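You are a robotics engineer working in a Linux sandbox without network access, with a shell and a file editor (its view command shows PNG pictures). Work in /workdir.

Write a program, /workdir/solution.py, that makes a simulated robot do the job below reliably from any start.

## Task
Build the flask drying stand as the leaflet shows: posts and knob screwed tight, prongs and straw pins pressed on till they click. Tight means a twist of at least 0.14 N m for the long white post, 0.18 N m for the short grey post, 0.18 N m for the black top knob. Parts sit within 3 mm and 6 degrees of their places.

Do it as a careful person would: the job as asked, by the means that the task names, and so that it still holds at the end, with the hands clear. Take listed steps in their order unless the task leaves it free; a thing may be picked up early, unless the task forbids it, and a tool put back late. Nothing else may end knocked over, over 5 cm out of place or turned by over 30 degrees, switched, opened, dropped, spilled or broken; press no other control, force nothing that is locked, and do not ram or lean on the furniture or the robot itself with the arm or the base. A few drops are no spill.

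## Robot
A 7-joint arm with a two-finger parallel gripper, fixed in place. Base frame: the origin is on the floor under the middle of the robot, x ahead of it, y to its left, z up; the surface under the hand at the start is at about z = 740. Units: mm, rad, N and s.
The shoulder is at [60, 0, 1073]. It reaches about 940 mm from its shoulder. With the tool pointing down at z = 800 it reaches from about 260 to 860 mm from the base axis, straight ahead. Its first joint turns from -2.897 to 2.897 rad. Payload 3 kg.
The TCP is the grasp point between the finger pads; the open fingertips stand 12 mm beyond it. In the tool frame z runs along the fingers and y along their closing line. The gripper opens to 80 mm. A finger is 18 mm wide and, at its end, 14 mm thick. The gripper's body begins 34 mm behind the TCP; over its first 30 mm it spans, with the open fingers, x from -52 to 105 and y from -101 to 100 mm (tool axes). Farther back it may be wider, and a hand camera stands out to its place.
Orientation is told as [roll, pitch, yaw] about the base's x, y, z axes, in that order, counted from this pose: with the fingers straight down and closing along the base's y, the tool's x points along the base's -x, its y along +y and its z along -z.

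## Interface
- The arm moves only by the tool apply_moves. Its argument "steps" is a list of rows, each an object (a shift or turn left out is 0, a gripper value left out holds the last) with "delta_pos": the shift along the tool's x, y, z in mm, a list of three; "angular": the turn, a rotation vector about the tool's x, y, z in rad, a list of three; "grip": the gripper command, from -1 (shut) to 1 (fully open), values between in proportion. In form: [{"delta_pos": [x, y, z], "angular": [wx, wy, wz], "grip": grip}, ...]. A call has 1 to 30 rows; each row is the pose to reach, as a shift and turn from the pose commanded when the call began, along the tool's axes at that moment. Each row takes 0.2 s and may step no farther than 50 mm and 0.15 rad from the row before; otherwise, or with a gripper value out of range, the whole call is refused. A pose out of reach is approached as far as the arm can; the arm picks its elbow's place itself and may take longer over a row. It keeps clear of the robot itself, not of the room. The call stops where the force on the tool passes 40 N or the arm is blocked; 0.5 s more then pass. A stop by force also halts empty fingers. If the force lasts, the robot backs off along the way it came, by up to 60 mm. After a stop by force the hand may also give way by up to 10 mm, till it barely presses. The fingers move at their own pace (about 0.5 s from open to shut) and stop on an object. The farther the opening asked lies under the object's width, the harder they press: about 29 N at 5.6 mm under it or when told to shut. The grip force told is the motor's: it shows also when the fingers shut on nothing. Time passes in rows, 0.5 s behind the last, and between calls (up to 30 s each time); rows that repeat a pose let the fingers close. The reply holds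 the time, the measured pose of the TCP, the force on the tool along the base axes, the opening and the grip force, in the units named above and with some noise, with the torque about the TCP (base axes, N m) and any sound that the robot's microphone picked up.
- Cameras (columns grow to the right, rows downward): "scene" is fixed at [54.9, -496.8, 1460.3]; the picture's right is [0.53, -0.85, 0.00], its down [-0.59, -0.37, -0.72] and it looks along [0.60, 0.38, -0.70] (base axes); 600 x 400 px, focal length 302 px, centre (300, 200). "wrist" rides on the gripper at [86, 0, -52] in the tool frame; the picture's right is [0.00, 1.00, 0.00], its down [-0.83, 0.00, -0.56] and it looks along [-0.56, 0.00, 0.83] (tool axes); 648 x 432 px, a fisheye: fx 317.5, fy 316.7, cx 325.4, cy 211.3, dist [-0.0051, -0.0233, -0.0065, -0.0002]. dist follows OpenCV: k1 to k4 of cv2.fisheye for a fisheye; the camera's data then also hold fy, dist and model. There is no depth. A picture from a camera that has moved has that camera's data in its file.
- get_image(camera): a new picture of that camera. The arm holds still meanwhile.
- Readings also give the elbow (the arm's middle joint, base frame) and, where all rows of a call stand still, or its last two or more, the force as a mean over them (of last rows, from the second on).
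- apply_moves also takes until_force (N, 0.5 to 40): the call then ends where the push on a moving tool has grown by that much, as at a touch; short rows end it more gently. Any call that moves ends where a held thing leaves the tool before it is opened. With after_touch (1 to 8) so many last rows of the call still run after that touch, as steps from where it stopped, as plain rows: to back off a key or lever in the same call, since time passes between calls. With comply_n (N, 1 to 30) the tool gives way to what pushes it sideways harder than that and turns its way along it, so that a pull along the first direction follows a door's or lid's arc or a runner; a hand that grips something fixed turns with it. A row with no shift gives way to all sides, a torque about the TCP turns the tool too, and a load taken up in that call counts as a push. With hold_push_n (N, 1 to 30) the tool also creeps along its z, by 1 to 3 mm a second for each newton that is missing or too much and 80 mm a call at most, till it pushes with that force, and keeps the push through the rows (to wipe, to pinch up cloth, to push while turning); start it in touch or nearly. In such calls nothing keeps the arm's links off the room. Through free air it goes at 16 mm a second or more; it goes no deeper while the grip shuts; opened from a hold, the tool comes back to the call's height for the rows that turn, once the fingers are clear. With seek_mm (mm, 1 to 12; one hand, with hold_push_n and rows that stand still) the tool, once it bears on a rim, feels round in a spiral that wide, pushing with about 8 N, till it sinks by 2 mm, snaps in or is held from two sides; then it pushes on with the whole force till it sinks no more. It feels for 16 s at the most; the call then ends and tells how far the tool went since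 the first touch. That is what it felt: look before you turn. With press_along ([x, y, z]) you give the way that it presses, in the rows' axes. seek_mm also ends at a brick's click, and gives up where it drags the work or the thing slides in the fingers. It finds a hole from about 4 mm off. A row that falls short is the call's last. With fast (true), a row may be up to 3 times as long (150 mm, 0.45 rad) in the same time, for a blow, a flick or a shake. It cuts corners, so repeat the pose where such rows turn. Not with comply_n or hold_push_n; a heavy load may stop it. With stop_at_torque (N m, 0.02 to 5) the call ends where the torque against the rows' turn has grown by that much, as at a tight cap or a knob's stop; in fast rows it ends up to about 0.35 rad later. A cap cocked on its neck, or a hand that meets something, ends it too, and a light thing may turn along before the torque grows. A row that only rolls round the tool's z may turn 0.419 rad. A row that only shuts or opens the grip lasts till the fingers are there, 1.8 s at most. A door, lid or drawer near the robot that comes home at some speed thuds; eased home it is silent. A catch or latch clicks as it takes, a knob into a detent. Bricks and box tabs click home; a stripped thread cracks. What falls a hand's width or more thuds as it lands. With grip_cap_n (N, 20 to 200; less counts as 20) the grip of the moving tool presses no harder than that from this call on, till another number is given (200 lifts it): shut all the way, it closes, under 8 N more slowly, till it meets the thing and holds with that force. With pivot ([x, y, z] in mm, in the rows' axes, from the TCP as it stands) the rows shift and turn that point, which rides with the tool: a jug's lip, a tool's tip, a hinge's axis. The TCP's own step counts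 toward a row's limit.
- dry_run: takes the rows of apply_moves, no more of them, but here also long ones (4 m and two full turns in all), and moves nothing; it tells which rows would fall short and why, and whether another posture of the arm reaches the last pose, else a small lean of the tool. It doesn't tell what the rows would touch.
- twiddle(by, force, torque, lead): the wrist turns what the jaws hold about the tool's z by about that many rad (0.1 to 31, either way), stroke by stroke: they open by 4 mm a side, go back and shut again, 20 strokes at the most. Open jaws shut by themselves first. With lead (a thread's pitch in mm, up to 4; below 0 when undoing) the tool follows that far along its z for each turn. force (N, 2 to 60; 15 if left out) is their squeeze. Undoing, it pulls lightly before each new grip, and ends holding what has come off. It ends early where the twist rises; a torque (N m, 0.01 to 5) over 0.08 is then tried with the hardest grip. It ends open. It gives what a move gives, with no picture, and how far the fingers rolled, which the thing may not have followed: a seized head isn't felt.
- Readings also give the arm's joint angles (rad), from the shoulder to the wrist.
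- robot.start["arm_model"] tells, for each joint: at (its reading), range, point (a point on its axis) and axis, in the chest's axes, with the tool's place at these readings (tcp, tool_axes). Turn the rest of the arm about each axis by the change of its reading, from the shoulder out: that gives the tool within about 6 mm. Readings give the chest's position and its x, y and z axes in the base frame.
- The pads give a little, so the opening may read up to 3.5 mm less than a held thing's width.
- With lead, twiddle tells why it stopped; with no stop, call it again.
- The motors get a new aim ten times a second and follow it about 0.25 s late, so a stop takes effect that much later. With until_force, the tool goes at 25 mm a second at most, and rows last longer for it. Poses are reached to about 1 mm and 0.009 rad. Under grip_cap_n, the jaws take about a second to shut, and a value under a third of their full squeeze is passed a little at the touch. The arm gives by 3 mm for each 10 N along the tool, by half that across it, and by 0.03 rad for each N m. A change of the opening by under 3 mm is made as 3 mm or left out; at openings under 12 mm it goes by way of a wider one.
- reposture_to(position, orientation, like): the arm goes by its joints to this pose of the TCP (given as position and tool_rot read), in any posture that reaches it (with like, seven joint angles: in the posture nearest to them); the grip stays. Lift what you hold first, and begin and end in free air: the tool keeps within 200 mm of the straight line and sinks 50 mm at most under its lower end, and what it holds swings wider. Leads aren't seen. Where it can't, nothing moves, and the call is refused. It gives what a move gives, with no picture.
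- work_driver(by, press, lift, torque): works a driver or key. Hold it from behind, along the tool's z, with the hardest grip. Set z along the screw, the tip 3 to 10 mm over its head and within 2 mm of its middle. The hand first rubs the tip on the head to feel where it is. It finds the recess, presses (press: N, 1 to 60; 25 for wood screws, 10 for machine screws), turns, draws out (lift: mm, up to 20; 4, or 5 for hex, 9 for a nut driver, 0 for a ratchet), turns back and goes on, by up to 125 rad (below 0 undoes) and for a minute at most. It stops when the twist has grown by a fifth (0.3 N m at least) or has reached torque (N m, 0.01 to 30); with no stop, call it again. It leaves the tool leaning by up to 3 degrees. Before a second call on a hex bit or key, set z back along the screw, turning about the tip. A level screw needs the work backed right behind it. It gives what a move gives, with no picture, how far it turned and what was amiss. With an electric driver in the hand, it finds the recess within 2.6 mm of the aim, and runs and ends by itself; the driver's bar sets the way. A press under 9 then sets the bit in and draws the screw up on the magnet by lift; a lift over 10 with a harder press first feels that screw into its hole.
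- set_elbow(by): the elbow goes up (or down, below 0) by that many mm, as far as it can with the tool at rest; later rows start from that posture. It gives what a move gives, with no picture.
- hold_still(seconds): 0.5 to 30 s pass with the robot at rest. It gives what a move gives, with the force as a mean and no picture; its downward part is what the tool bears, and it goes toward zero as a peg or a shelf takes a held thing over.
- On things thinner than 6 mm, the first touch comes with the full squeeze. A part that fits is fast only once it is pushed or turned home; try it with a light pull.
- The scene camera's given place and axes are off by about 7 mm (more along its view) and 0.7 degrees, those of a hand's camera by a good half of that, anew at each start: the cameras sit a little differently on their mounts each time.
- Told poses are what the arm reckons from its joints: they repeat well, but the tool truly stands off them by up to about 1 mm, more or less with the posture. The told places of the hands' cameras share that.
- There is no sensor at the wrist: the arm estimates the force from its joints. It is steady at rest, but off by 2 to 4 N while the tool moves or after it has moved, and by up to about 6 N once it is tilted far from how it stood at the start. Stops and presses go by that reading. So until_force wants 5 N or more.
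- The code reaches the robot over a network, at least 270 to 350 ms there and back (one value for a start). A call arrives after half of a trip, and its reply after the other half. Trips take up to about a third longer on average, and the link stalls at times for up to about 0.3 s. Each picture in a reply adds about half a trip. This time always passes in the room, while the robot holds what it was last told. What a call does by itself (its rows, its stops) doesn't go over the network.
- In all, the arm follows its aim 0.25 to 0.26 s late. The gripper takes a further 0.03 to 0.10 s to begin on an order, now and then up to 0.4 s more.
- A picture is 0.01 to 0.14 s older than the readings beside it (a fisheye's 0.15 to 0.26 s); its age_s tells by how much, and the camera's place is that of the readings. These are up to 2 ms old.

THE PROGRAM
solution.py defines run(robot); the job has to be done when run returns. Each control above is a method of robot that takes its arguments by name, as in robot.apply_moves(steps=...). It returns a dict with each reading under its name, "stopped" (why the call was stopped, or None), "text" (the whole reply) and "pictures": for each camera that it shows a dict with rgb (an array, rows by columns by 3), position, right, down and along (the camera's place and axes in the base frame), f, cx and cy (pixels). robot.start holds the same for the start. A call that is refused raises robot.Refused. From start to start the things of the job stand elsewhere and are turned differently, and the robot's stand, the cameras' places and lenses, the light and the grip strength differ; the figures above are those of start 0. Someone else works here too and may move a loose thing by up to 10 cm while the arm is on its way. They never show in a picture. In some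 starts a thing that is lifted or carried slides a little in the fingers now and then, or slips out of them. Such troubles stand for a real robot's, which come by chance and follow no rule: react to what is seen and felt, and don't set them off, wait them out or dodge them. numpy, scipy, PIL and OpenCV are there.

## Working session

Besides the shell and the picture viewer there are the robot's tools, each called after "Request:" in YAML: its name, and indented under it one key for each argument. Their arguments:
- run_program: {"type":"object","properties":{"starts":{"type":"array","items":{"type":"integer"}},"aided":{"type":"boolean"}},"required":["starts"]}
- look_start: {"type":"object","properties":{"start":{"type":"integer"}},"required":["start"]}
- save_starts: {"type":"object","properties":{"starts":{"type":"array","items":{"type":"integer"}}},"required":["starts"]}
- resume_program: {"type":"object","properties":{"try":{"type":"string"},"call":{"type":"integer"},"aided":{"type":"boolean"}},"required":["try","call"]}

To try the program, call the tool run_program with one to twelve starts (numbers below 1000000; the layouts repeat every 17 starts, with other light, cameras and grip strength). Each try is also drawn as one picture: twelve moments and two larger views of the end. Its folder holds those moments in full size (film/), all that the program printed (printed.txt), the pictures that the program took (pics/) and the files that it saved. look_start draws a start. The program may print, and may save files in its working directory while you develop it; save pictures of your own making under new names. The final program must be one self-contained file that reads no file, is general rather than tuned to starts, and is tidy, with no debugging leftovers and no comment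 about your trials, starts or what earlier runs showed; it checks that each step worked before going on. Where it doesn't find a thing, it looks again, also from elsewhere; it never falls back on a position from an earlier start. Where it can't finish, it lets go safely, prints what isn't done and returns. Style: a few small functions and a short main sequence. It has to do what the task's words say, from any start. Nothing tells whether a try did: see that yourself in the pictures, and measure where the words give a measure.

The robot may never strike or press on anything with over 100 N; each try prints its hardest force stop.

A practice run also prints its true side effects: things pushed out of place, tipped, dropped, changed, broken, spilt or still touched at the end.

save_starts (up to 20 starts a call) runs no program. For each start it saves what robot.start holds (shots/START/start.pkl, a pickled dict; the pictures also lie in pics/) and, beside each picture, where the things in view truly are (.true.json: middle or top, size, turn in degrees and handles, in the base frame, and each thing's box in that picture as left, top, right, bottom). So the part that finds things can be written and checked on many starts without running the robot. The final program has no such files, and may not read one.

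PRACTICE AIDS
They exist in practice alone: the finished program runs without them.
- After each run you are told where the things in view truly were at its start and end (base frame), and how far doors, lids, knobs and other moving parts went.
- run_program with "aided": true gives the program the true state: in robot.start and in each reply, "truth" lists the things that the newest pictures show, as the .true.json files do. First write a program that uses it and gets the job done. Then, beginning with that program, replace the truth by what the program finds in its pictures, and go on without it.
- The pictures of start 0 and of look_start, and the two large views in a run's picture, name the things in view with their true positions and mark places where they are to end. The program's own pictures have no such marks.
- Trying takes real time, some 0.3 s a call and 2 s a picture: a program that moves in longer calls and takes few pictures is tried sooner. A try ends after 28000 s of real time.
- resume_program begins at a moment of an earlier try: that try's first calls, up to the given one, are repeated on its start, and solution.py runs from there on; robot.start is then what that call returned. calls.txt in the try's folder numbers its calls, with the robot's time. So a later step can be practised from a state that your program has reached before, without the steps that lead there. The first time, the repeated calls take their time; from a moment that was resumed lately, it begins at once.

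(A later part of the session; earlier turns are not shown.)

```bash
cd /workdir && cat src/b_vision.py
```

```text
# ---------------------------------------------------------------- seeing

OPPONENTS = np.array([[1, 0, 0], [-1, -1, 1], [0, 1, 0]], np.float32)    # red - green, blue - green, green


class View:
    """One picture of the wrist camera, with the pixels that are free to look through."""

    def __init__(self, picture, tool, opening, mount):
        self.light = cv2.GaussianBlur(picture["rgb"].astype(np.float32), (0, 0), 0.7) + 12
        self.colour = np.log(self.light) @ OPPONENTS
        self.centre = np.array([picture["cx"], picture["cy"]])
        self.focal = np.array([picture["f"], picture["fy"]])
        self.dist = np.r_[np.asarray(picture["dist"])[::-1], 1]
        self.told = np.eye(4)
        self.told[:3, :3] = Rotation.from_matrix(np.c_[picture["right"], picture["down"], picture["along"]]).as_matrix()
        self.told[:3, 3] = picture["position"]
        self.tool = tool
        self.set_mount(mount)
        rows, columns = np.indices(self.light.shape[:2])
        self.free = (np.hypot(columns - self.centre[0], rows - self.centre[1]) < self.focal[0]).astype(np.uint8)
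        self.free[[0, 1, -2, -1]] = 0
        self.hide(apply(tool, piece) for piece in fingers(opening + 2) + fingers(opening) + [PALM])
        self.past_fingers = self.free

    def set_mount(self, mount):
        self.inverse = np.linalg.inv(self.told @ frame(*mount))

    def project(self, points):
        local = apply(self.inverse, points)
        radius = np.hypot(local[..., 0], local[..., 1]) + 1e-9
        angle = np.minimum(np.arctan2(radius, local[..., 2]), 1.3)
        scale = angle * np.polyval(self.dist, angle ** 2) / radius
        return self.centre + self.focal * local[..., :2] * scale[..., None]

    def read(self, image, pixels):
        flat = pixels.reshape(-1, pixels.shape[-2], 2).astype(np.float32)
        return cv2.remap(image, flat, None, cv2.INTER_LINEAR).reshape(pixels.shape[:-1] + image.shape[2:])

    def flatten(self, points):
        local = apply(self.inverse, points)
        return local[:, :2] / np.maximum(local[:, 2:], 1.0)

    def rim(self, piece, spacing):
        """Points all round the silhouette of a convex piece, so many pixels apart, and the way along it."""
        corners = piece[cv2.convexHull(self.flatten(piece).astype(np.float32), returnPoints=False).ravel()]
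        corners = np.vstack([corners, corners[:1]])
        run = np.r_[0, np.cumsum(np.linalg.norm(np.diff(self.project(corners), axis=0), axis=1) + 1e-9)]
        stops = np.linspace(0, run[-1], max(8, int(run[-1] / spacing)) * 2 + 1)[1::2]
        side = np.searchsorted(run, stops) - 1
        along = corners[side + 1] - corners[side]
        return corners[side] + along * ((stops - run[side]) / np.diff(run)[side])[:, None], along

    def covers(self, piece, points):
        hull = cv2.convexHull(self.flatten(piece).astype(np.float32))[:, 0]
        edge = np.roll(hull, -1, 0) - hull
        offset = self.flatten(points)[:, None] - hull
        inward = (edge[:, 0] * offset[..., 1] - edge[:, 1] * offset[..., 0]) / (np.hypot(*edge.T) + 1e-12)
        return inward.min(1) > -0.003

    def hide(self, pieces):
        for piece in pieces:
            polygon = np.round(self.project(self.rim(piece, 3)[0])).astype(np.int32)
            cv2.fillPoly(self.free, [polygon], 0)

    def look_past(self, things):
        """Leaves these things, and no others, out of the free pixels."""
        self.free = self.past_fingers.copy()
        self.hide(piece for thing in things for piece in thing.pieces())

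    def outline(self, thing, spacing=3, marks=True):
        """The visible edge points of a thing, their outward normals in the picture, and which belong to marks."""
        pieces = thing.pieces()
        if not self.read(self.free, self.project(pieces[0])[None]).any():
            return np.zeros((0, 3)), np.zeros((0, 2)), np.zeros(0, bool)
        marks = [apply(thing.frame, mark) for mark in thing.kind.marks if marks]
        found = []
        for piece in pieces[:len(thing.kind.body)] + marks:
            points, along = self.rim(piece, spacing)
            is_mark = any(piece is mark for mark in marks)
            others = [] if is_mark else [other for other in pieces if other is not piece]
            keep = ~np.any([self.covers(other, points) for other in others] + [np.zeros(len(points))], 0)
            found.append(np.c_[points, along, np.full(len(points), is_mark)][keep])
        points, along, is_mark = np.hsplit(np.vstack(found), [3, 6])
        pixels = self.project(points)
        normals = (self.project(points + 1e-3 * along) - pixels)[:, ::-1] * [1, -1]
        normals /= np.linalg.norm(normals, axis=1)[:, None] + 1e-12
        keep = self.read(self.free, np.stack([pixels + 2 * normals, pixels - 2 * normals])).all(0)
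        return points[keep], normals[keep], is_mark[keep, 0] > 0

    def step(self, pixels, normals, gap):
        """The change of colour from just outside an edge to just inside it."""
        return self.read(self.colour, pixels - gap * normals) - self.read(self.colour, pixels + gap * normals)


def any_edge(step, is_mark):
    """How plainly a change of colour shows an edge; marks must be darker inside."""
    return np.where(is_mark, -step[..., 2], np.linalg.norm(step * [4, 4, 1], axis=-1))


def table_edge(step, is_mark):
    """The same against the table, which is bluer than everything on it."""
    return np.where(is_mark, -step[..., 2], 2.5 * (step[..., 0] - step[..., 1]))


def scores(thing, views, motions, cue, slack):
    """For each motion of the thing, the share of its outline that lies within slack (mm) of an edge."""
    found = []
    for view in views:
        gap = max(1.5, slack * view.focal[0] / np.linalg.norm(apply(view.inverse, thing.at)))
        points, normals, is_mark = view.outline(thing, max(3, gap), marks=slack < 1.5)
        if len(points):
            found.append(np.tanh(cue(view.step(view.project(apply(motions, points)), normals, gap), is_mark) / 0.3))
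    return np.hstack(found + [np.zeros((len(motions), 4))]).mean(1)


def quality(thing, views, cue=table_edge):
    return scores(thing, views, np.eye(4)[None], cue, 0)[0]


def search(thing, views, spans, pivot=None, cue=table_edge):
    """Moves the thing to its best match within spans (x, y, z, yaw, pitch, roll) about the pivot frame."""
    spans = np.array(spans, float)
    while spans[:3].max() > 2:
        about = frame(*thing.at) if pivot is None else pivot
        motions = about @ frames(grid(*[np.linspace(-s, s, 9) if s else [0] for s in spans])) @ np.linalg.inv(about)
        thing.frame = motions[np.argmax(scores(thing, views, motions, cue, spans[:3].max() / 6))] @ thing.frame
        spans /= 3


def edges_near(view, thing, reach):
    """For each outline point, the best edge within so many pixels: (points, normals, pixels, weights)."""
    points, normals, is_mark = view.outline(thing, 2)
    if not len(points):
        return points, normals, normals, np.zeros(0)
    offsets = np.arange(-reach - 0.75, reach + 0.8, 0.25)
    pixels = view.project(points)
    across = view.read(view.light, pixels + offsets[:, None, None] * normals)
    power = any_edge((across[:-6] - across[6:]) / (across.mean(0) + 1) @ OPPONENTS, is_mark)
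    offsets = offsets[3:-3]
    best = np.argmax(power * np.exp(-0.3 * (offsets[:, None] / reach) ** 2), 0)
    weights = np.clip(power[best, np.arange(len(best))] / 0.3, 0, 1) * (np.abs(offsets[best]) < reach)
    return points, normals, pixels + offsets[best, None] * normals, weights


def misses(view, edges, motion):
    points, normals, pixels, weights = edges
    return ((view.project(apply(motion, points)) - pixels) * normals).sum(1) * weights


def solve(residuals, scale):
    """Robust least squares, with a weak pull toward zero; scale is each unknown's likely size."""
    scale = np.array(scale, float)
    return scale * least_squares(lambda q: np.r_[residuals(q * scale), 0.3 * q], 0 * scale, loss="soft_l1", f_scale=0.4).x


def refine(thing, views, spans, pivot=None):
    """Fits the outline to the nearest edges to a fraction of a pixel."""
    for reach in (3, 2):
        about = frame(*thing.at) if pivot is None else pivot
        edges = [edges_near(view, thing, reach) for view in views]

        def motion(shift):
            return about @ frame(*shift) @ np.linalg.inv(about)

        best = solve(lambda shift: np.hstack([misses(v, e, motion(shift)) for v, e in zip(views, edges)]), spans)
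        thing.frame = motion(best) @ thing.frame


def on_table(kind, span):
    """Spans for a thing that can only slide and turn on the table."""
    size = np.abs(np.vstack(kind.body)[:, :2]).max()
    return span, span, 0, min(0.4, span / size) if kind.period else 0, 0, 0


def locate(thing, views, span):
    """Sharpens the place of a thing that is known to within span; tells whether it shows there."""
    search(thing, views, on_table(thing.kind, span), cue=any_edge)
    refine(thing, views, on_table(thing.kind, 3))
    return quality(thing, views, any_edge) > 0.6


def calibrate(base, views):
    """Finds how the camera truly sits on its mount from views of the base and the pads, and corrects the base."""
    sightings = [(view, kind) for view in views for kind in (BASE, PADS)]
    for rough in (True, False):
        found = []
        for view, kind in sightings:
            view.free = view.past_fingers if kind is BASE else np.ones_like(view.free)
            thing = Thing(kind, base.frame if kind is BASE else view.tool)
            if rough:
                search(thing, [view], (12, 12, 12, 0, 0, 0) if kind is BASE else (7, 7, 7, 0, 0, 0), cue=any_edge)
                refine(thing, [view], (3, 3, 3, 0.02, 0.02, 0.02))
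            found.append((edges_near(view, thing, 2), np.linalg.inv(thing.frame)))

        def residuals(unknown):
            for view in views:
                view.set_mount(unknown[:6])
            moved = base.frame @ frame(*unknown[6:])
            return np.hstack([misses(view, edges, (moved if kind is BASE else view.tool) @ back)
                              for (view, kind), (edges, back) in zip(sightings, found)])

        best = solve(residuals, (4, 4, 4, 0.01, 0.01, 0.01, 4, 4, 2, 0.02))
        residuals(best)
        base.frame = base.frame @ frame(*best[6:])
    return best[:6]


class TableMap:
    """How much less blue than the table the views show each place of a plane just above it."""

    xs, ys = np.arange(240, 1040, 3.0), np.arange(-740, 740, 3.0)

    def __init__(self, views, height):
        points = grid(self.xs, self.ys, [TABLE + height]).reshape(len(self.xs), -1, 3)
        self.layers = [(view, view.project(points)) for view in views]
        warmth = self.warmth()
        areas = ndimage.label(ndimage.binary_opening((warmth < 0.15) & (warmth != 0), iterations=4))[0]
        bare = np.argwhere(areas == 1 + np.bincount(areas.ravel())[1:].argmax())[:, ::-1].astype(np.int32)
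        self.inland = 3 * ndimage.distance_transform_edt(cv2.fillConvexPoly(0 * warmth, cv2.convexHull(bare), 1))

    def warmth(self):
        total = seen = 0
        for view, pixels in self.layers:
            free = view.read(view.free, pixels) > 0
            warmth = view.read(view.colour[..., 0] - view.colour[..., 1], pixels)
            total = total + free * (warmth - np.percentile(warmth[free], 30))
            seen = seen + free
        return (total / np.maximum(seen, 1)).astype(np.float32)

    def spots(self, radius):
        """Places where a patch of about this radius stands out from its surroundings, the plainest first."""
        warmth = self.warmth()
        inner, smooth = (cv2.GaussianBlur(warmth, (0, 0), radius * k / 3) for k in (0.45, 0.2))
        ring = lathe(((1.3 * radius + 9) / 3, 0))[::3, :2].round()
        lift = inner - np.percentile([ndimage.shift(smooth, way, order=0, mode="nearest") for way in ring], 70, 0)
        i, j = np.nonzero((lift == ndimage.maximum_filter(lift, int(radius / 2) | 1)) & (lift > 0.025) & (self.inland > 20))
        return [(self.xs[i[k]], self.ys[j[k]]) for k in np.argsort(-lift[i, j])]


def colour_of(thing, views):
    """The colour that the thing shows against the table, or None if too little of it is in view."""
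    steps = [view.step(view.project(p[~m]), n[~m], 2.5) for view in views for p, n, m in [view.outline(thing)] if (~m).any()]
    if sum(map(len, steps)) > 25:
        step = np.median(np.vstack(steps), 0)
        return min(COLOURS, key=lambda name: np.linalg.norm((step - COLOURS[name]) * [1, 1, 0.15]))


def likeness(thing, views):
    """How well the views show this very thing here, from 0 to 1."""
    return quality(thing, views, any_edge) if colour_of(thing, views) == thing.kind.colour else 0.0


def best_guess(guesses, views, span):
    for guess in guesses:
        search(guess, views, on_table(guess.kind, span))
    best = max(guesses, key=lambda guess: quality(guess, views) + quality(guess, views, any_edge))
    refine(best, views, on_table(best.kind, 3))
    return best


def find_parts(table, views, known, wanted):
    """Looks all over the table for the wanted kinds, each as often as it is listed."""
    found = []
    for kind in filter(wanted.count, PARTS):
        for view in views:
            view.look_past(known + found)
        yaws = np.arange(0, kind.period or 0.1, 0.55)
        guesses = [best_guess([Thing(kind, frame(*spot, TABLE, yaw)) for yaw in yaws], views, max(0.8 * kind.radius, 16))
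                   for spot in table.spots(kind.radius)[:6 if kind.radius > 40 else 14]]
        taken = []
        for match, guess in sorted(((likeness(guess, views), guess) for guess in guesses), key=lambda pair: -pair[0]):
            if match > 0.7 and all(np.linalg.norm(guess.at - other.at) > 20 for other in found + taken):
                taken.append(guess)
        found += taken[:wanted.count(kind)]
    return found
```

```bash
cd /workdir && cat src/c_reach.py src/d_arm.py
```

```text
# ---------------------------------------------------------------- reach and room

REACH = 713.0          # from the shoulder to the wrist
TIGHT, ROOMY = 6.0, 16.0
UPWARD = np.array([[0, 0, z, 0, 0] for z in (0, 15, 30, 60, 90, 120)], float)


def unit(vectors):
    return vectors / np.linalg.norm(vectors, axis=-1, keepdims=True)


def azimuth(points):
    return np.arctan2(points[..., 1] - SHOULDER[1], points[..., 0] - SHOULDER[0])


def limbs(poses):
    """Where the elbow and the wrist are, the wrist's hinge axis and its bend, for each pose."""
    along = (frames(poses) @ FINGERS_DOWN)[:, :3, 2]
    flange = poses[:, :3] - 207 * along - SHOULDER
    hinge = unit(np.cross(along, flange))
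    wrist = flange - 88 * np.cross(hinge, along)
    span = np.minimum(np.linalg.norm(wrist, axis=1), 719)[:, None]
    ahead = unit(wrist)
    up = unit([0, 0, 1] - ahead * ahead[:, 2:])
    part = (span ** 2 + 326.6 ** 2 - 392.8 ** 2) / (2 * span)
    elbow = part * ahead + np.sqrt(np.maximum(326.6 ** 2 - part ** 2, 0)) * up
    forearm = unit(unit(wrist - elbow) - 0.21 * up)
    bend = np.arctan2((np.cross(along, forearm) * hinge).sum(1), (along * forearm).sum(1))
    return elbow + SHOULDER, wrist + SHOULDER, hinge, bend


def attainable(poses):
    _, wrist, _, bend = limbs(poses)
    span, roll = np.linalg.norm(wrist - SHOULDER, axis=1), azimuth(wrist) - poses[:, 3]
    inward, sideways = np.sin(poses[:, 4]) * [np.cos(roll), np.sin(roll)]
    return ((span > 260) & (span < REACH) & (roll > -3.35) & (roll < 1.7) & (inward < 0.45) & (np.abs(sideways) < 0.45)
            & (bend > np.where(np.abs(sideways) < 0.15, -0.35, 0.25)))


def within_reach(poses):
    """The poses, each drawn toward the robot as far as is needed."""
    poses = np.array(poses, float)
    for _ in range(3):
        wrist = limbs(poses)[1] - SHOULDER
        poses[:, :2] -= np.maximum(np.linalg.norm(wrist, axis=1) - REACH, 0)[:, None] * unit(wrist[:, :2])
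    return poses


def between(start, end, stride):
    """Poses on the straight way to the end, at most stride apart; a stride of 42 also turns 0.13 rad."""
    count = max(np.linalg.norm(end[:3] - start[:3]), 323 * np.linalg.norm(end[3:] - start[3:])) / stride
    return np.linspace(start, end, int(count) + 2)[1:]


@lru_cache
def hand_skin(opening):
    return np.vstack([skin(HOUSING, 9), skin(fingers(opening), 5)])


class Room:
    """Tells how much air there is between the arm and some things on the table."""

    def __init__(self, things):
        points = np.vstack([apply(thing.frame, thing.kind.skin) for thing in things])
        self.tree, self.top = cKDTree(points, balanced_tree=False), points[:, 2].max()

    def distances(self, points, limit):
        found = np.full(points.shape[:-1], float(limit))
        near = points[..., 2] < self.top + limit
        found[near] = np.minimum(self.tree.query(points[near], distance_upper_bound=limit)[0], limit)
        return found

    def gaps(self, poses, load):
        """The least gap at each pose, for the forearm and for the points of load in the tool's frame."""
        elbow, wrist, hinge, _ = limbs(poses)
        balls = np.stack([wrist + share * (elbow - wrist) + side * hinge
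                          for share, side in product((0, 0.15, 0.3, 0.45, 0.7, 1), (-45, 0, 45))], 1)
        points = apply(frames(poses) @ FINGERS_DOWN, load)
        gaps = np.minimum(self.distances(points, 25).min(1), self.distances(balls, 90).min(1) - 65)
        return np.where(points[..., 2].min(1) > TABLE + 1, gaps, 0)

    def gaps_along(self, poses, way, load):
        swept = within_reach((poses[:, None] + way).reshape(-1, 5))
        return self.gaps(swept, load).reshape(len(poses), -1).min(1)

    def ranked(self, poses, way, opening):
        """The poses that the arm can take and leave along the way, as (gap, pose) with the best first."""
        poses = poses[attainable(poses) & attainable(poses + way[1])] if len(poses) else poses
        if not len(poses):
            return []
        gaps = self.gaps_along(poses, way, hand_skin(opening))
        order = np.argsort(1.5 * np.abs(poses[:, 3] - azimuth(poses)) - gaps)
        return [(gaps[k], poses[k]) for k in order if gaps[k] >= TIGHT]

    def route(self, start, end, load):
        """Up, across and down, as low as it can be done with air to spare."""
        for height in np.arange(max(start[2], end[2], TABLE + 60), 1250, 25):
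            first, last = (np.r_[pose[:2], height, pose[3:]] for pose in (start, end))
            across = within_reach(np.vstack([first, between(first, last, 20)]))
            lowest = apply(frames(across) @ FINGERS_DOWN, load)[..., 2].min()
            if lowest > TABLE + 20 and self.gaps(across, load).min() >= ROOMY:
                return first, last
        raise Trouble("no free way for the arm")


# ---------------------------------------------------------------- choosing how to take and place a part

STYLES = [(sign * pitch, 0) for pitch in (0, 0.08, 0.16, 0.3, 0.45, 0.6, 0.78, 0.95) for sign in (1, -1)][1:] + [(0.78, 6), (0.95, 7)]
YAWS = np.radians(np.arange(-100, 200, 10))


def opening_for(kind):
    return kind.width + 18


def grips(thing, style, yaws):
    """Tool poses that take the thing in a style: a pitch, and how far short of it the tool stays."""
    pitch, short = style
    point = apply(thing.frame, thing.kind.grip)
    point[2] = max(point[2], point[2] + (12 * np.cos(pitch) + 9 * abs(np.sin(pitch)) - 12) * (point[2] < TABLE + 25))
    return np.array([[*point + short * np.array([np.cos(yaw), np.sin(yaw), 0]), yaw, pitch] for yaw in yaws])


def holding(hold, point, yaws):
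    """Tool poses that stand a held thing upright on a point; hold is its frame in the tool's."""
    poses = grid([0], [0], [0], yaws, [np.arctan2(hold[0, 2], -hold[2, 2])])
    poses[:, :3] = point - apply(frames(poses) @ FINGERS_DOWN, hold[None, :3, 3])[:, 0]
    return poses


def yaws_for(hold, goal, period):
    """The tool's yaws that give a held thing the goal's heading."""
    if not period:
        return azimuth(goal[:3, 3]) + YAWS
    level = tool_frame(holding(hold, np.zeros(3), [0])[0]) @ hold
    return wrap(heading(goal) - heading(level), period) + period * np.arange(-2, 3)


@dataclass
class Move:
    thing: Thing
    style: tuple
    pick: np.ndarray
    place: np.ndarray
    way: np.ndarray
    gap: float

    def passes(self, place):
        """Whether the hand or the forearm comes over this place on the table."""
        _, wrist, _, _ = limbs(np.array([self.pick, self.place]))
        return np.linalg.norm(np.vstack([wrist[:, :2], self.pick[:2], self.place[:2]]) - place[:2, 3], axis=1).min() < 160

    def hindered_by(self, other):
        room, hand = Room([other]), hand_skin(opening_for(self.thing.kind))
        return min(room.gaps_along(self.pick[None], UPWARD, hand), room.gaps_along(self.place[None], self.way, hand)) < 12


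def plan_move(thing, room, goals, goal_room, period, way, styles):
    """The straightest grip, and the first of the goals, that leave the arm enough room; or None."""
    kind, moves = thing.kind, []
    yaws = heading(thing.frame) + np.pi * np.arange(-2, 3) if kind is TRAY else azimuth(thing.at) + YAWS
    for style in styles:
        for pick_gap, pick in room.ranked(grips(thing, style, yaws), UPWARD, opening_for(kind))[:None if period else 1]:
            hold = np.linalg.inv(tool_frame(pick)) @ thing.frame
            places = (goal_room.ranked(holding(hold, goal[:3, 3], yaws_for(hold, goal, period)), way, opening_for(kind))
                      for goal in goals)
            for place_gap, place in next(filter(None, places), [])[:1]:
                moves.append(Move(thing, style, pick, place, way, min(pick_gap, place_gap)))
        if any(move.gap >= 9 for move in moves):
            break
    return max(moves, key=lambda move: move.gap - 5 * abs(move.style[0]) - 0.7 * abs(move.place[3]), default=None)


# ---------------------------------------------------------------- the arm

class Arm:
    """The robot, moved by tool poses, with its latest readings and what it holds."""

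    def __init__(self, robot):
        self.robot = robot
        self.opening = 80.0
        self.mount = np.zeros(6)
        self.held = None        # a Thing, with its frame in the tool's
        self.clicked = False
        self.note(robot.start, np.eye(4))

    def note(self, reply, aim):
        """Takes in the readings. Rows count from the aim, unless the tool has clearly ended elsewhere."""
        self.reply = reply
        roll, pitch, yaw = reply["tool_rot"]
        self.tool = frame(*reply["position"], yaw, pitch, roll) @ FINGERS_DOWN
        off = np.abs(self.tool - aim) > [0.012, 0.012, 0.012, 0.9]
        off[:3, :3] = off[:3, :3].any()
        self.aim, self.on_aim = np.where(off, self.tool, aim), not off.any()
        near = azimuth(self.tool[:3, 3]) - reply["joint angles"][6]
        self.pose = np.r_[reply["position"], near + wrap(yaw - near), pitch]
        self.clicked |= "heard: snap" in reply["text"]

    def rows(self, rows, **limits):
        """Runs rows of (shift, turn) in the tool's axes; tells why they stopped, if they did."""
        grip = self.opening / 40 - 1
        steps = [{"delta_pos": list(map(float, row[:3])), "angular": list(map(float, row[3:])), "grip": grip} for row in rows]
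        last = frame(*rows[-1][:3])
        last[:3, :3] = Rotation.from_rotvec(rows[-1][3:]).as_matrix()
        self.note(self.robot.apply_moves(steps=steps, **limits), self.aim @ last)
        if self.held and self.reply["grip_width"] < 1.2:
            kind, self.held = self.held.kind, None
            raise Trouble(f"the {kind.name} slipped out of the fingers")
        return self.reply["stopped"]

    def follow(self, poses, **limits):
        for first in range(0, len(poses), 22):
            moves = np.linalg.inv(self.aim) @ frames(poses[first:first + 22]) @ FINGERS_DOWN
            stopped = self.rows(np.c_[moves[:, :3, 3], Rotation.from_matrix(moves[:, :3, :3]).as_rotvec()], **limits)
            if stopped:
                return stopped

    def move(self, *corners, stride=42):
        """Goes through free air from corner to corner."""
        ends = np.vstack([self.pose, *corners])
        legs = [np.vstack([between(a, b, stride), b]) for a, b in zip(ends, ends[1:])]
        poses = within_reach(np.vstack(legs))
        for _ in range(2):
            if self.follow(poses):
                raise Trouble("the arm met something on its way")
            if np.abs((self.pose - poses[-1]) / [8, 8, 8, 0.08, 0.08]).max() < 1:
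                return
            poses = between(self.pose, poses[-1], stride)
        raise Trouble("the arm does not reach that far")

    def settle(self, pose):
        """Goes exactly to a pose close by."""
        for _ in range(3):
            self.move(pose, stride=12)
            if self.on_aim:
                break

    def travel(self, pose, room):
        load = hand_skin(max(self.opening, self.reply["grip_width"]) // 4 * 4 + 4)
        if self.held:
            load = np.vstack([load, apply(self.held.frame, self.held.kind.skin)])
        self.move(*room.route(self.pose, pose, load), pose)
        if abs(self.reply["joint angles"][2]) > 0.6 and not self.held:
            self.note(self.robot.set_elbow(by=100), self.aim)

    def advance(self, pose, force=10, stride=1.6):
        """Goes gently toward the pose, till it is there or a touch stops it twice at one place."""
        for _ in range(8):
            before = self.pose
            if not self.follow(between(before, pose, stride), until_force=force) or np.abs(self.pose - before).max() < 1.5:
                break

    def jaws(self, opening):
        self.opening = opening
        self.rows(np.zeros((1, 6)))

    def grips(self, kind):
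        return abs(self.reply["grip_width"] - (kind.width - 1.1)) < 2

    def release(self):
        kind, self.held = self.held.kind, None
        self.jaws(opening_for(kind))

    def press(self, force):
        self.rows(np.zeros((4, 6)), hold_push_n=force, press_along=list(map(float, -self.tool[2, :3])))

    def roll(self, by, lead=0.0, **limits):
        """Turns about the tool's own axis, following a thread of this lead."""
        turns = np.linspace(0, by, int(abs(by) / 0.4) + 2)[1:]
        return self.rows(np.outer(turns, [0, 0, lead / (2 * np.pi), 0, 0, 1]), **limits)

    def look(self):
        picture = self.robot.get_image(camera="wrist")["pictures"]["wrist"]
        return View(picture, self.tool, self.reply["grip_width"], self.mount)
```

```bash
cd /workdir && cat src/e_bench.py src/f_steps.py
```

```text
# ---------------------------------------------------------------- what is on the table

OVERVIEW = np.array([(500, 330, 1080, 0, 0.3), (520, 0, 1080, 0, 0.3), (500, -330, 1080, 0, 0.3),
                     (660, -330, 1080, 0, 0), (680, 0, 1080, 0, 0), (660, 330, 1080, 0, 0)])
ELSEWHERE = [(0, 0, 0, 0, 0), (50, 130, -20, 0.6, 0), (50, -130, -20, -0.6, 0)]
OVER_BASE = np.array([(-70, 0, 230, 0, -0.2), (0, 0, 230, 1.4, 0.15), (0, 0, 230, -1.4, 0.15), (0, 0, 185, 0, 0.3)])


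class Bench:
    """The base, the leaflet, the loose parts and the steps that are done."""

    def __init__(self):
        self.base = self.leaflet = self.table = None
        self.loose, self.done = [], []

    def fitted(self, steps):
        return [Thing(step.kind, self.base.frame @ step.seat) for step in steps]

    def fixed(self):
        return [self.base, self.leaflet] + self.fitted(self.done)

    def without(self, thing=None):
        return [other for other in self.fixed() + self.loose if other is not thing]

    def in_lane(self, points):
        """Which points lie where the tray slides in."""
        u, v, _ = apply(np.linalg.inv(self.base.frame), points).T
        return (u > -240) & (u < -85) & (np.abs(v) < 72)

    def free_places(self, thing):
        """Frames on the table where the thing could wait, the handiest first."""
        i, j = np.nonzero(self.table.inland[::8, ::8] > 140)
        points = np.c_[self.table.xs[8 * i], self.table.ys[8 * j], np.full(len(i), TABLE)]
        others = np.vstack([apply(other.frame, other.kind.skin) for other in self.without(thing)])
        air = cKDTree(others[:, :2]).query(points[:, :2])[0] - np.linalg.norm(thing.kind.skin[:, :2], axis=1).max()
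        u, v, _ = apply(np.linalg.inv(self.base.frame), points).T
        radius, way = np.linalg.norm((points - SHOULDER)[:, :2], axis=1), np.linalg.norm(points - thing.at, axis=1)
        cost = 0.3 * way + 2 * np.maximum(75 - air, 0) + 4 * np.maximum(radius - 730, 0) + 2 * np.maximum(380 - radius, 0)
        usable = (air > 25) & (way > 40) & (points[:, 0] > 330) & (np.abs(v) > np.where(u < -200, 150, 240))
        return [frame(*points[k]) for k in np.argsort(cost) if usable[k]]

    def confirm(self, view, target=None):
        """Checks that the loose parts near the camera are where they were, and sharpens the target's place."""
        for thing in sorted(self.loose, key=lambda thing: thing is not target):
            if np.linalg.norm(apply(view.inverse, thing.at)) > 420 and thing is not target:
                continue
            view.look_past(self.without(thing))
            hidden = len(view.outline(thing)[0]) < (10 if thing is target else 30)
            if not hidden and not locate(thing if thing is target else Thing(thing.kind, thing.frame), [view], 7):
                raise Trouble(f"the {thing.kind.name} is not where it was")


def look_from(arm, poses):
    views = []
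    for pose in poses:
        arm.move(pose)
        views.append(arm.look())
    return views


def find_base(arm, bench):
    """Finds the base and the leaflet, and how the camera sits; returns the views of the whole table."""
    arm.jaws(80)
    views = []
    for shift in ELSEWHERE:
        views += look_from(arm, OVERVIEW + shift)
        guesses = [Thing(BASE, frame(*spot, TABLE)) for spot in TableMap(views, 38).spots(140)[:3]]
        bench.base = guesses and best_guess(guesses, views, 60)
        if guesses and quality(bench.base, views) > 0.3:
            break
    else:
        raise Trouble("the base is nowhere to be seen")
    arm.mount = calibrate(bench.base, views + look_from(arm, OVER_BASE + [*bench.base.at, 0, 0]))
    for view in views:
        view.look_past([bench.base])
    bench.leaflet = best_guess([Thing(LEAFLET, bench.base.frame @ frame(145, v)) for v in (-60, 0, 60)], views, 50)
    return views


def take_stock(arm, bench, views=()):
    """Finds every part that is not yet fitted, from more places as long as one is missing."""
    wanted = [step.kind for step in STEPS if step not in bench.done]
    for shift in ELSEWHERE:
        if not views or any(shift):
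            arm.jaws(80)
            arm.move(np.r_[arm.pose[:2], max(arm.pose[2], 1060), arm.pose[3:]])
            views = [*views, *look_from(arm, OVERVIEW + shift)]
        for view in views:
            view.look_past(bench.fitted(bench.done))
        locate(bench.base, views, 20)
        for view in views:
            view.look_past(bench.fixed())
        bench.table = TableMap(views, 10)
        bench.loose = find_parts(bench.table, views, bench.fixed(), wanted)
        if len(bench.loose) == len(wanted):
            break


# ---------------------------------------------------------------- moving parts about

def raised(pose, by):
    return pose + [0, 0, by, 0, 0]


def pick_up(arm, bench, move):
    thing, pick = move.thing, move.pick
    arm.jaws(opening_for(thing.kind))
    arm.travel(raised(pick, 120), Room(bench.without()))
    for lift in (120, 45):
        if lift < 120:
            arm.move(raised(pick, lift), stride=20)
        before = heading(thing.frame)
        bench.confirm(arm.look(), thing)
        pick = grips(thing, move.style, [pick[3] + wrap(heading(thing.frame) - before)])[0]
    arm.move(raised(pick, 12), stride=12)
    arm.settle(pick)
    arm.jaws(0)
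    hold = np.linalg.inv(arm.tool) @ thing.frame
    hold[1, 3] -= apply(hold, thing.kind.grip)[1]
    if not arm.grips(thing.kind):
        raise Trouble(f"the fingers did not get the {thing.kind.name}")
    bench.loose.remove(thing)
    arm.held = Thing(thing.kind, hold)
    arm.move(raised(pick, 15), stride=8)


def see_held(arm, view):
    """Corrects where the held part sits in the fingers; tells whether it sits well enough to be fitted."""
    view.look_past([])
    kind, taken, about = arm.held.kind, arm.tool @ arm.held.frame, frame(*arm.pose[:4])
    steady, slid = Thing(kind, taken), Thing(kind, frame(z=-8) @ taken)
    search(steady, [view], (2.1, 0, 0, 0, 0, 0) if kind is TRAY else on_table(kind, 3), about, any_edge)
    if kind is not TRAY:
        refine(steady, [view], on_table(kind, 1.5))
    search(slid, [view], (3, 1, 9, 0, 0, 0), about, any_edge)
    refine(slid, [view], (1.5, 1, 3, 0.03 * bool(kind.period), 0.02, 0), about)
    seen = slid if quality(slid, [view], any_edge) > max(quality(steady, [view], any_edge) + 0.08, 0.65) else steady
    arm.held.frame = np.linalg.inv(arm.tool) @ seen.frame
    sunk = np.linalg.norm(seen.at - taken[:3, 3])
    return arm.grips(kind) and quality(seen, [view], any_edge) > 0.5 and sunk < (2.5 if kind is TRAY else 7)


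def set_aside(arm, bench, place):
    """Stands the held part on the table."""
    arm.travel(raised(place, 30), Room(bench.without()))
    spot = apply(tool_frame(place), arm.held.at)
    see_held(arm, arm.look())
    place = holding(arm.held.frame, [*spot[:2], TABLE], [place[3]])[0]
    arm.move(raised(place, 15), stride=12)
    arm.advance(raised(place, -1))
    standing = arm.tool @ arm.held.frame
    bench.loose.append(Thing(arm.held.kind, frame(*standing[:2, 3], TABLE, heading(standing))))
    arm.release()
    arm.move(raised(arm.pose, 30), stride=12)


def make_way(arm, bench, things, plan, waiting=()):
    """A move that plan finds for one of the things, after parking whatever hinders it; or None."""
    for _ in range(6 if len(waiting) < 3 else 0):
        move = next(filter(None, (plan(thing, Room(bench.without(thing))) for thing in things)), None)
        if move:
            return move
        move = next(filter(None, (plan(thing, Room(bench.fixed())) for thing in things)), None)
        hindering = [other for other in bench.loose if move and other is not move.thing and move.hindered_by(other)]
        if not hindering:
            return None
        park(arm, bench, hindering[0], (*waiting, move))
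        things = [thing for thing in things if thing in bench.loose]


def park(arm, bench, thing, waiting=()):
    """Moves a part to a free place, out of the way of the moves that are waiting."""
    def plan(part, room):
        places = [place for place in bench.free_places(part) if not any(move.passes(place) for move in waiting)]
        return plan_move(part, room, places, Room(bench.without(part)), 0, UPWARD, STYLES)

    move = make_way(arm, bench, [thing], plan, waiting)
    if not move:
        raise Trouble(f"the {thing.kind.name} cannot be reached")
    pick_up(arm, bench, move)
    set_aside(arm, bench, move.place)


def clear_the_way(arm, bench):
    """Parks the parts that stand in the tray's way, or that the growing stand would shut in."""
    for thing in list(bench.loose):
        if thing.kind is TRAY or thing not in bench.loose:
            continue
        turn = max(k for k, step in enumerate(STEPS) if step.kind is thing.kind)
        later = Room([bench.base, bench.leaflet] + bench.fitted(STEPS[:turn]))
        picks = (later.ranked(grips(thing, style, azimuth(thing.at) + YAWS), UPWARD, opening_for(thing.kind)) for style in STYLES)
        if bench.in_lane(apply(thing.frame, thing.kind.skin)).any() or not any(gap > 10 for found in picks for gap, _ in found):
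            park(arm, bench, thing)


def fetch(arm, bench, step):
    """Picks up a part for the step in a grip that suits its seat; returns the tool's yaw at the seat."""
    def plan(part, room):
        return plan_move(part, room, [goal], room, step.kind.period, step.way(bench.base), styles)

    goal = bench.base.frame @ step.seat
    styles = [style for style in STYLES if abs(style[0]) <= step.lean and not style[1]]
    for _ in range(4):
        parts = sorted((thing for thing in bench.loose if thing.kind is step.kind), key=lambda t: np.linalg.norm(t.at - goal[:3, 3]))
        if not parts:
            raise Trouble(f"no {step.kind.name} is to be seen")
        move = make_way(arm, bench, parts, plan)
        if move:
            pick_up(arm, bench, move)
            return move.place[3]
        park(arm, bench, next(thing for thing in bench.loose if thing.kind is step.kind))
    raise Trouble(f"no grip on the {step.kind.name} suits its seat")


def seated(arm, bench, step, yaw):
    """The tool's pose, near this yaw, with the held part on its seat."""
    goal = bench.base.frame @ step.seat
    if step.kind.period:
        yaw = min(yaws_for(arm.held.frame, goal, step.kind.period), key=lambda other: abs(other - yaw))
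    return holding(arm.held.frame, goal[:3, 3], [yaw])[0]


def line_up(arm, bench, step, yaw):
    """Brings the held part just before its seat by sight; returns the tool's pose with the part seated."""
    entry = seated(arm, bench, step, yaw) + step.entry(bench.base)
    arm.travel(raised(entry, max(25, TABLE + 150 - entry[2])), Room(bench.without()))
    for close in (False, True):
        if close:
            arm.move(seated(arm, bench, step, yaw) + step.entry(bench.base), stride=14)
        view = arm.look()
        if not see_held(arm, view):
            raise Trouble(f"the {step.kind.name} slid in the fingers")
        view.look_past(bench.loose + bench.fitted(bench.done) + [Thing(step.kind, arm.tool @ arm.held.frame)])
        if step.kind is not TRAY and not locate(bench.base, [view], 7):
            raise Trouble("the base is not where it was")
    seat = seated(arm, bench, step, yaw)
    arm.settle(seat + step.entry(bench.base))
    return seat


# ---------------------------------------------------------------- fitting

def engage(arm, step, seat, coax=0):
    """Lowers the part over its stud; where it lands on the rim, tries again a little to each side."""
    around = [(radius * np.cos(turn), radius * np.sin(turn)) for radius in (2.2, 4) for turn in np.arange(6) * 2.1 + radius]
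    for shift in [(0, 0)] + around:
        aim = seat + [*shift, 0, 0, 0]
        if any(shift):
            arm.move(np.r_[arm.pose[:2], seat[2] + step.guide + 3, seat[3:]], stride=4)
            arm.settle(raised(aim, step.guide + 3))
        arm.advance(raised(aim, -1.5))
        if coax:
            arm.press(coax)
        if arm.pose[2] - seat[2] < step.guide - 3:
            return
    raise Trouble(f"the {step.kind.name} does not go on")


def slide_in(arm, step, seat):
    entry = arm.pose
    arm.advance(seat + 0.03 * (seat - entry), force=7, stride=4)
    if np.linalg.norm(arm.pose[:2] - seat[:2]) > 5:
        arm.move(entry, stride=10)
        raise Trouble("the tray does not go into its slot")


def put_on(arm, step, seat):
    engage(arm, step, seat)
    if arm.pose[2] - seat[2] > 1.5:
        arm.press(10)
    if arm.pose[2] - seat[2] > 3.5:
        raise Trouble(f"the {step.kind.name} sticks on its way down")


def push_on(arm, step, seat):
    engage(arm, step, seat, coax=16)
    arm.press(24)
    if arm.pose[2] - seat[2] > 3.5:
        raise Trouble(f"the {step.kind.name} does not go home")


def click_on(arm, step, seat):
    arm.clicked = False
    engage(arm, step, seat)
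    for force in (16, 22, 28, 32):
        if not arm.clicked:
            arm.press(force)
    if not arm.clicked:
        raise Trouble(f"the {step.kind.name} does not click")


def screw_on(arm, step, seat):
    """Turns the part home stroke by stroke, till two strokes in a row end on a firm twist."""
    engage(arm, step, seat, coax=6)
    axis, height, firm = (arm.tool @ arm.held.frame)[:2, 3], arm.pose[2], 0
    arm.release()
    arm.settle(np.r_[axis, height, arm.pose[3], 0])
    for stroke in range(16):
        arm.roll(-3.2 - arm.reply["joint angles"][6])
        arm.settle(np.r_[axis, max(height - 0.9 * stroke, seat[2]), arm.pose[3], 0])
        arm.jaws(0)
        if not arm.grips(step.kind):
            raise Trouble(f"the {step.kind.name} came off its thread")
        firm = firm + 1 if arm.roll(1.6 if firm else 4.7, lead=1.25, stop_at_torque=0.25) else 0
        if firm == 2:
            arm.roll(0.7)
        arm.jaws(opening_for(step.kind))
        if firm == 2:
            return
    raise Trouble(f"the {step.kind.name} does not get tight")


@dataclass(eq=False)
class Step:
    kind: Kind
    seat: np.ndarray      # in the base's frame
    fit: object
    guide: float          # how far before its seat the part meets its stud or slot
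    lean: float           # the most that the tool may lean while fitting it

    def entry(self, base):
        back = -base.frame[:3, 0] if self.fit is slide_in else np.array([0, 0, 1])
        return np.r_[(self.guide + 4) * back, 0, 0]

    def way(self, base):
        return np.vstack([np.outer((0.1, 0.5), self.entry(base)), self.entry(base) + UPWARD])


PRONGS = [(45, -112), (45, 112), (-45, -112), (-45, 112)]
STEPS = [Step(TRAY, frame(-29, 0, 10), slide_in, 114, 0.3),
         Step(LONG_POST, frame(40, 0, 38), screw_on, 12, 0),
         Step(DISH, frame(40, 0, 116), put_on, 32, 0.45),
         Step(GREY_POST, frame(40, 0, 136), screw_on, 12, 0),
         Step(HANGER, frame(40, 0, 188, 0.03), put_on, 32, 0.45),
         Step(KNOB, frame(40, 0, 208), screw_on, 12, 0),
         Step(CUP, frame(-50, 0, 38), put_on, 12, 0.6),
         *[Step(PIN, frame(-58, v, 38), click_on, 13, 0.45) for v in (-56, 56)],
         *[Step(PRONG, frame(u, v, 38), click_on, 13.5, 0.6) for u, v in PRONGS],
         *[Step(TIP, frame(u, v, 166), push_on, 11, 0.6) for u, v in PRONGS]]


def carry_out(arm, bench, step):
    if step.kind is TRAY:
        clear_the_way(arm, bench)
    yaw = fetch(arm, bench, step)
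    step.fit(arm, step, line_up(arm, bench, step, yaw))
    if arm.held:
        arm.release()
    bench.done.append(step)
    arm.move(raised(arm.pose, 55), stride=20)


def recover(arm, bench):
    """Frees the hand, standing a held part on the table, and lifts it clear."""
    if not arm.held:
        arm.jaws(max(arm.opening, min(arm.reply["grip_width"] + 18, 80)))
    arm.move(raised(arm.pose, 55), stride=20)
    if arm.held:
        held, room = Thing(arm.held.kind, arm.tool @ arm.held.frame), Room(bench.without())
        places = (room.ranked(holding(arm.held.frame, goal[:3, 3], yaws_for(arm.held.frame, goal, 0)), UPWARD, opening_for(held.kind))
                  for goal in bench.free_places(held))
        place = next(filter(None, places), None)
        if not place:
            raise Trouble(f"there is no room to put the {held.kind.name} down")
        set_aside(arm, bench, place[0][1])


def build(arm, bench):
    """Carries out the steps in order; after any trouble it frees the hand and looks afresh."""
    take_stock(arm, bench, find_base(arm, bench))
    setbacks = 0
    while len(bench.done) < len(STEPS) and setbacks < 5:
        try:
            if setbacks:
                recover(arm, bench)
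                take_stock(arm, bench)
            carry_out(arm, bench, STEPS[len(bench.done)])
            setbacks = 0
        except Trouble as trouble:
            print(f"Setback: {trouble}.")
            setbacks += 1


def withdraw(arm, bench):
    for _ in range(3):
        try:
            recover(arm, bench)
            return arm.move(np.r_[arm.pose[:2], 1060, arm.pose[3:]], OVERVIEW[1])
        except Trouble as trouble:
            print(f"Setback: {trouble}.")


def run(robot):
    arm, bench = Arm(robot), Bench()
    try:
        build(arm, bench)
    except (Trouble, robot.Refused) as trouble:
        print(f"Stopped: {trouble}.")
    withdraw(arm, bench)
    left = [step.kind.name for step in STEPS if step not in bench.done]
    print(f"Not done: {', '.join(left)}." if left else "The stand is built.")
```

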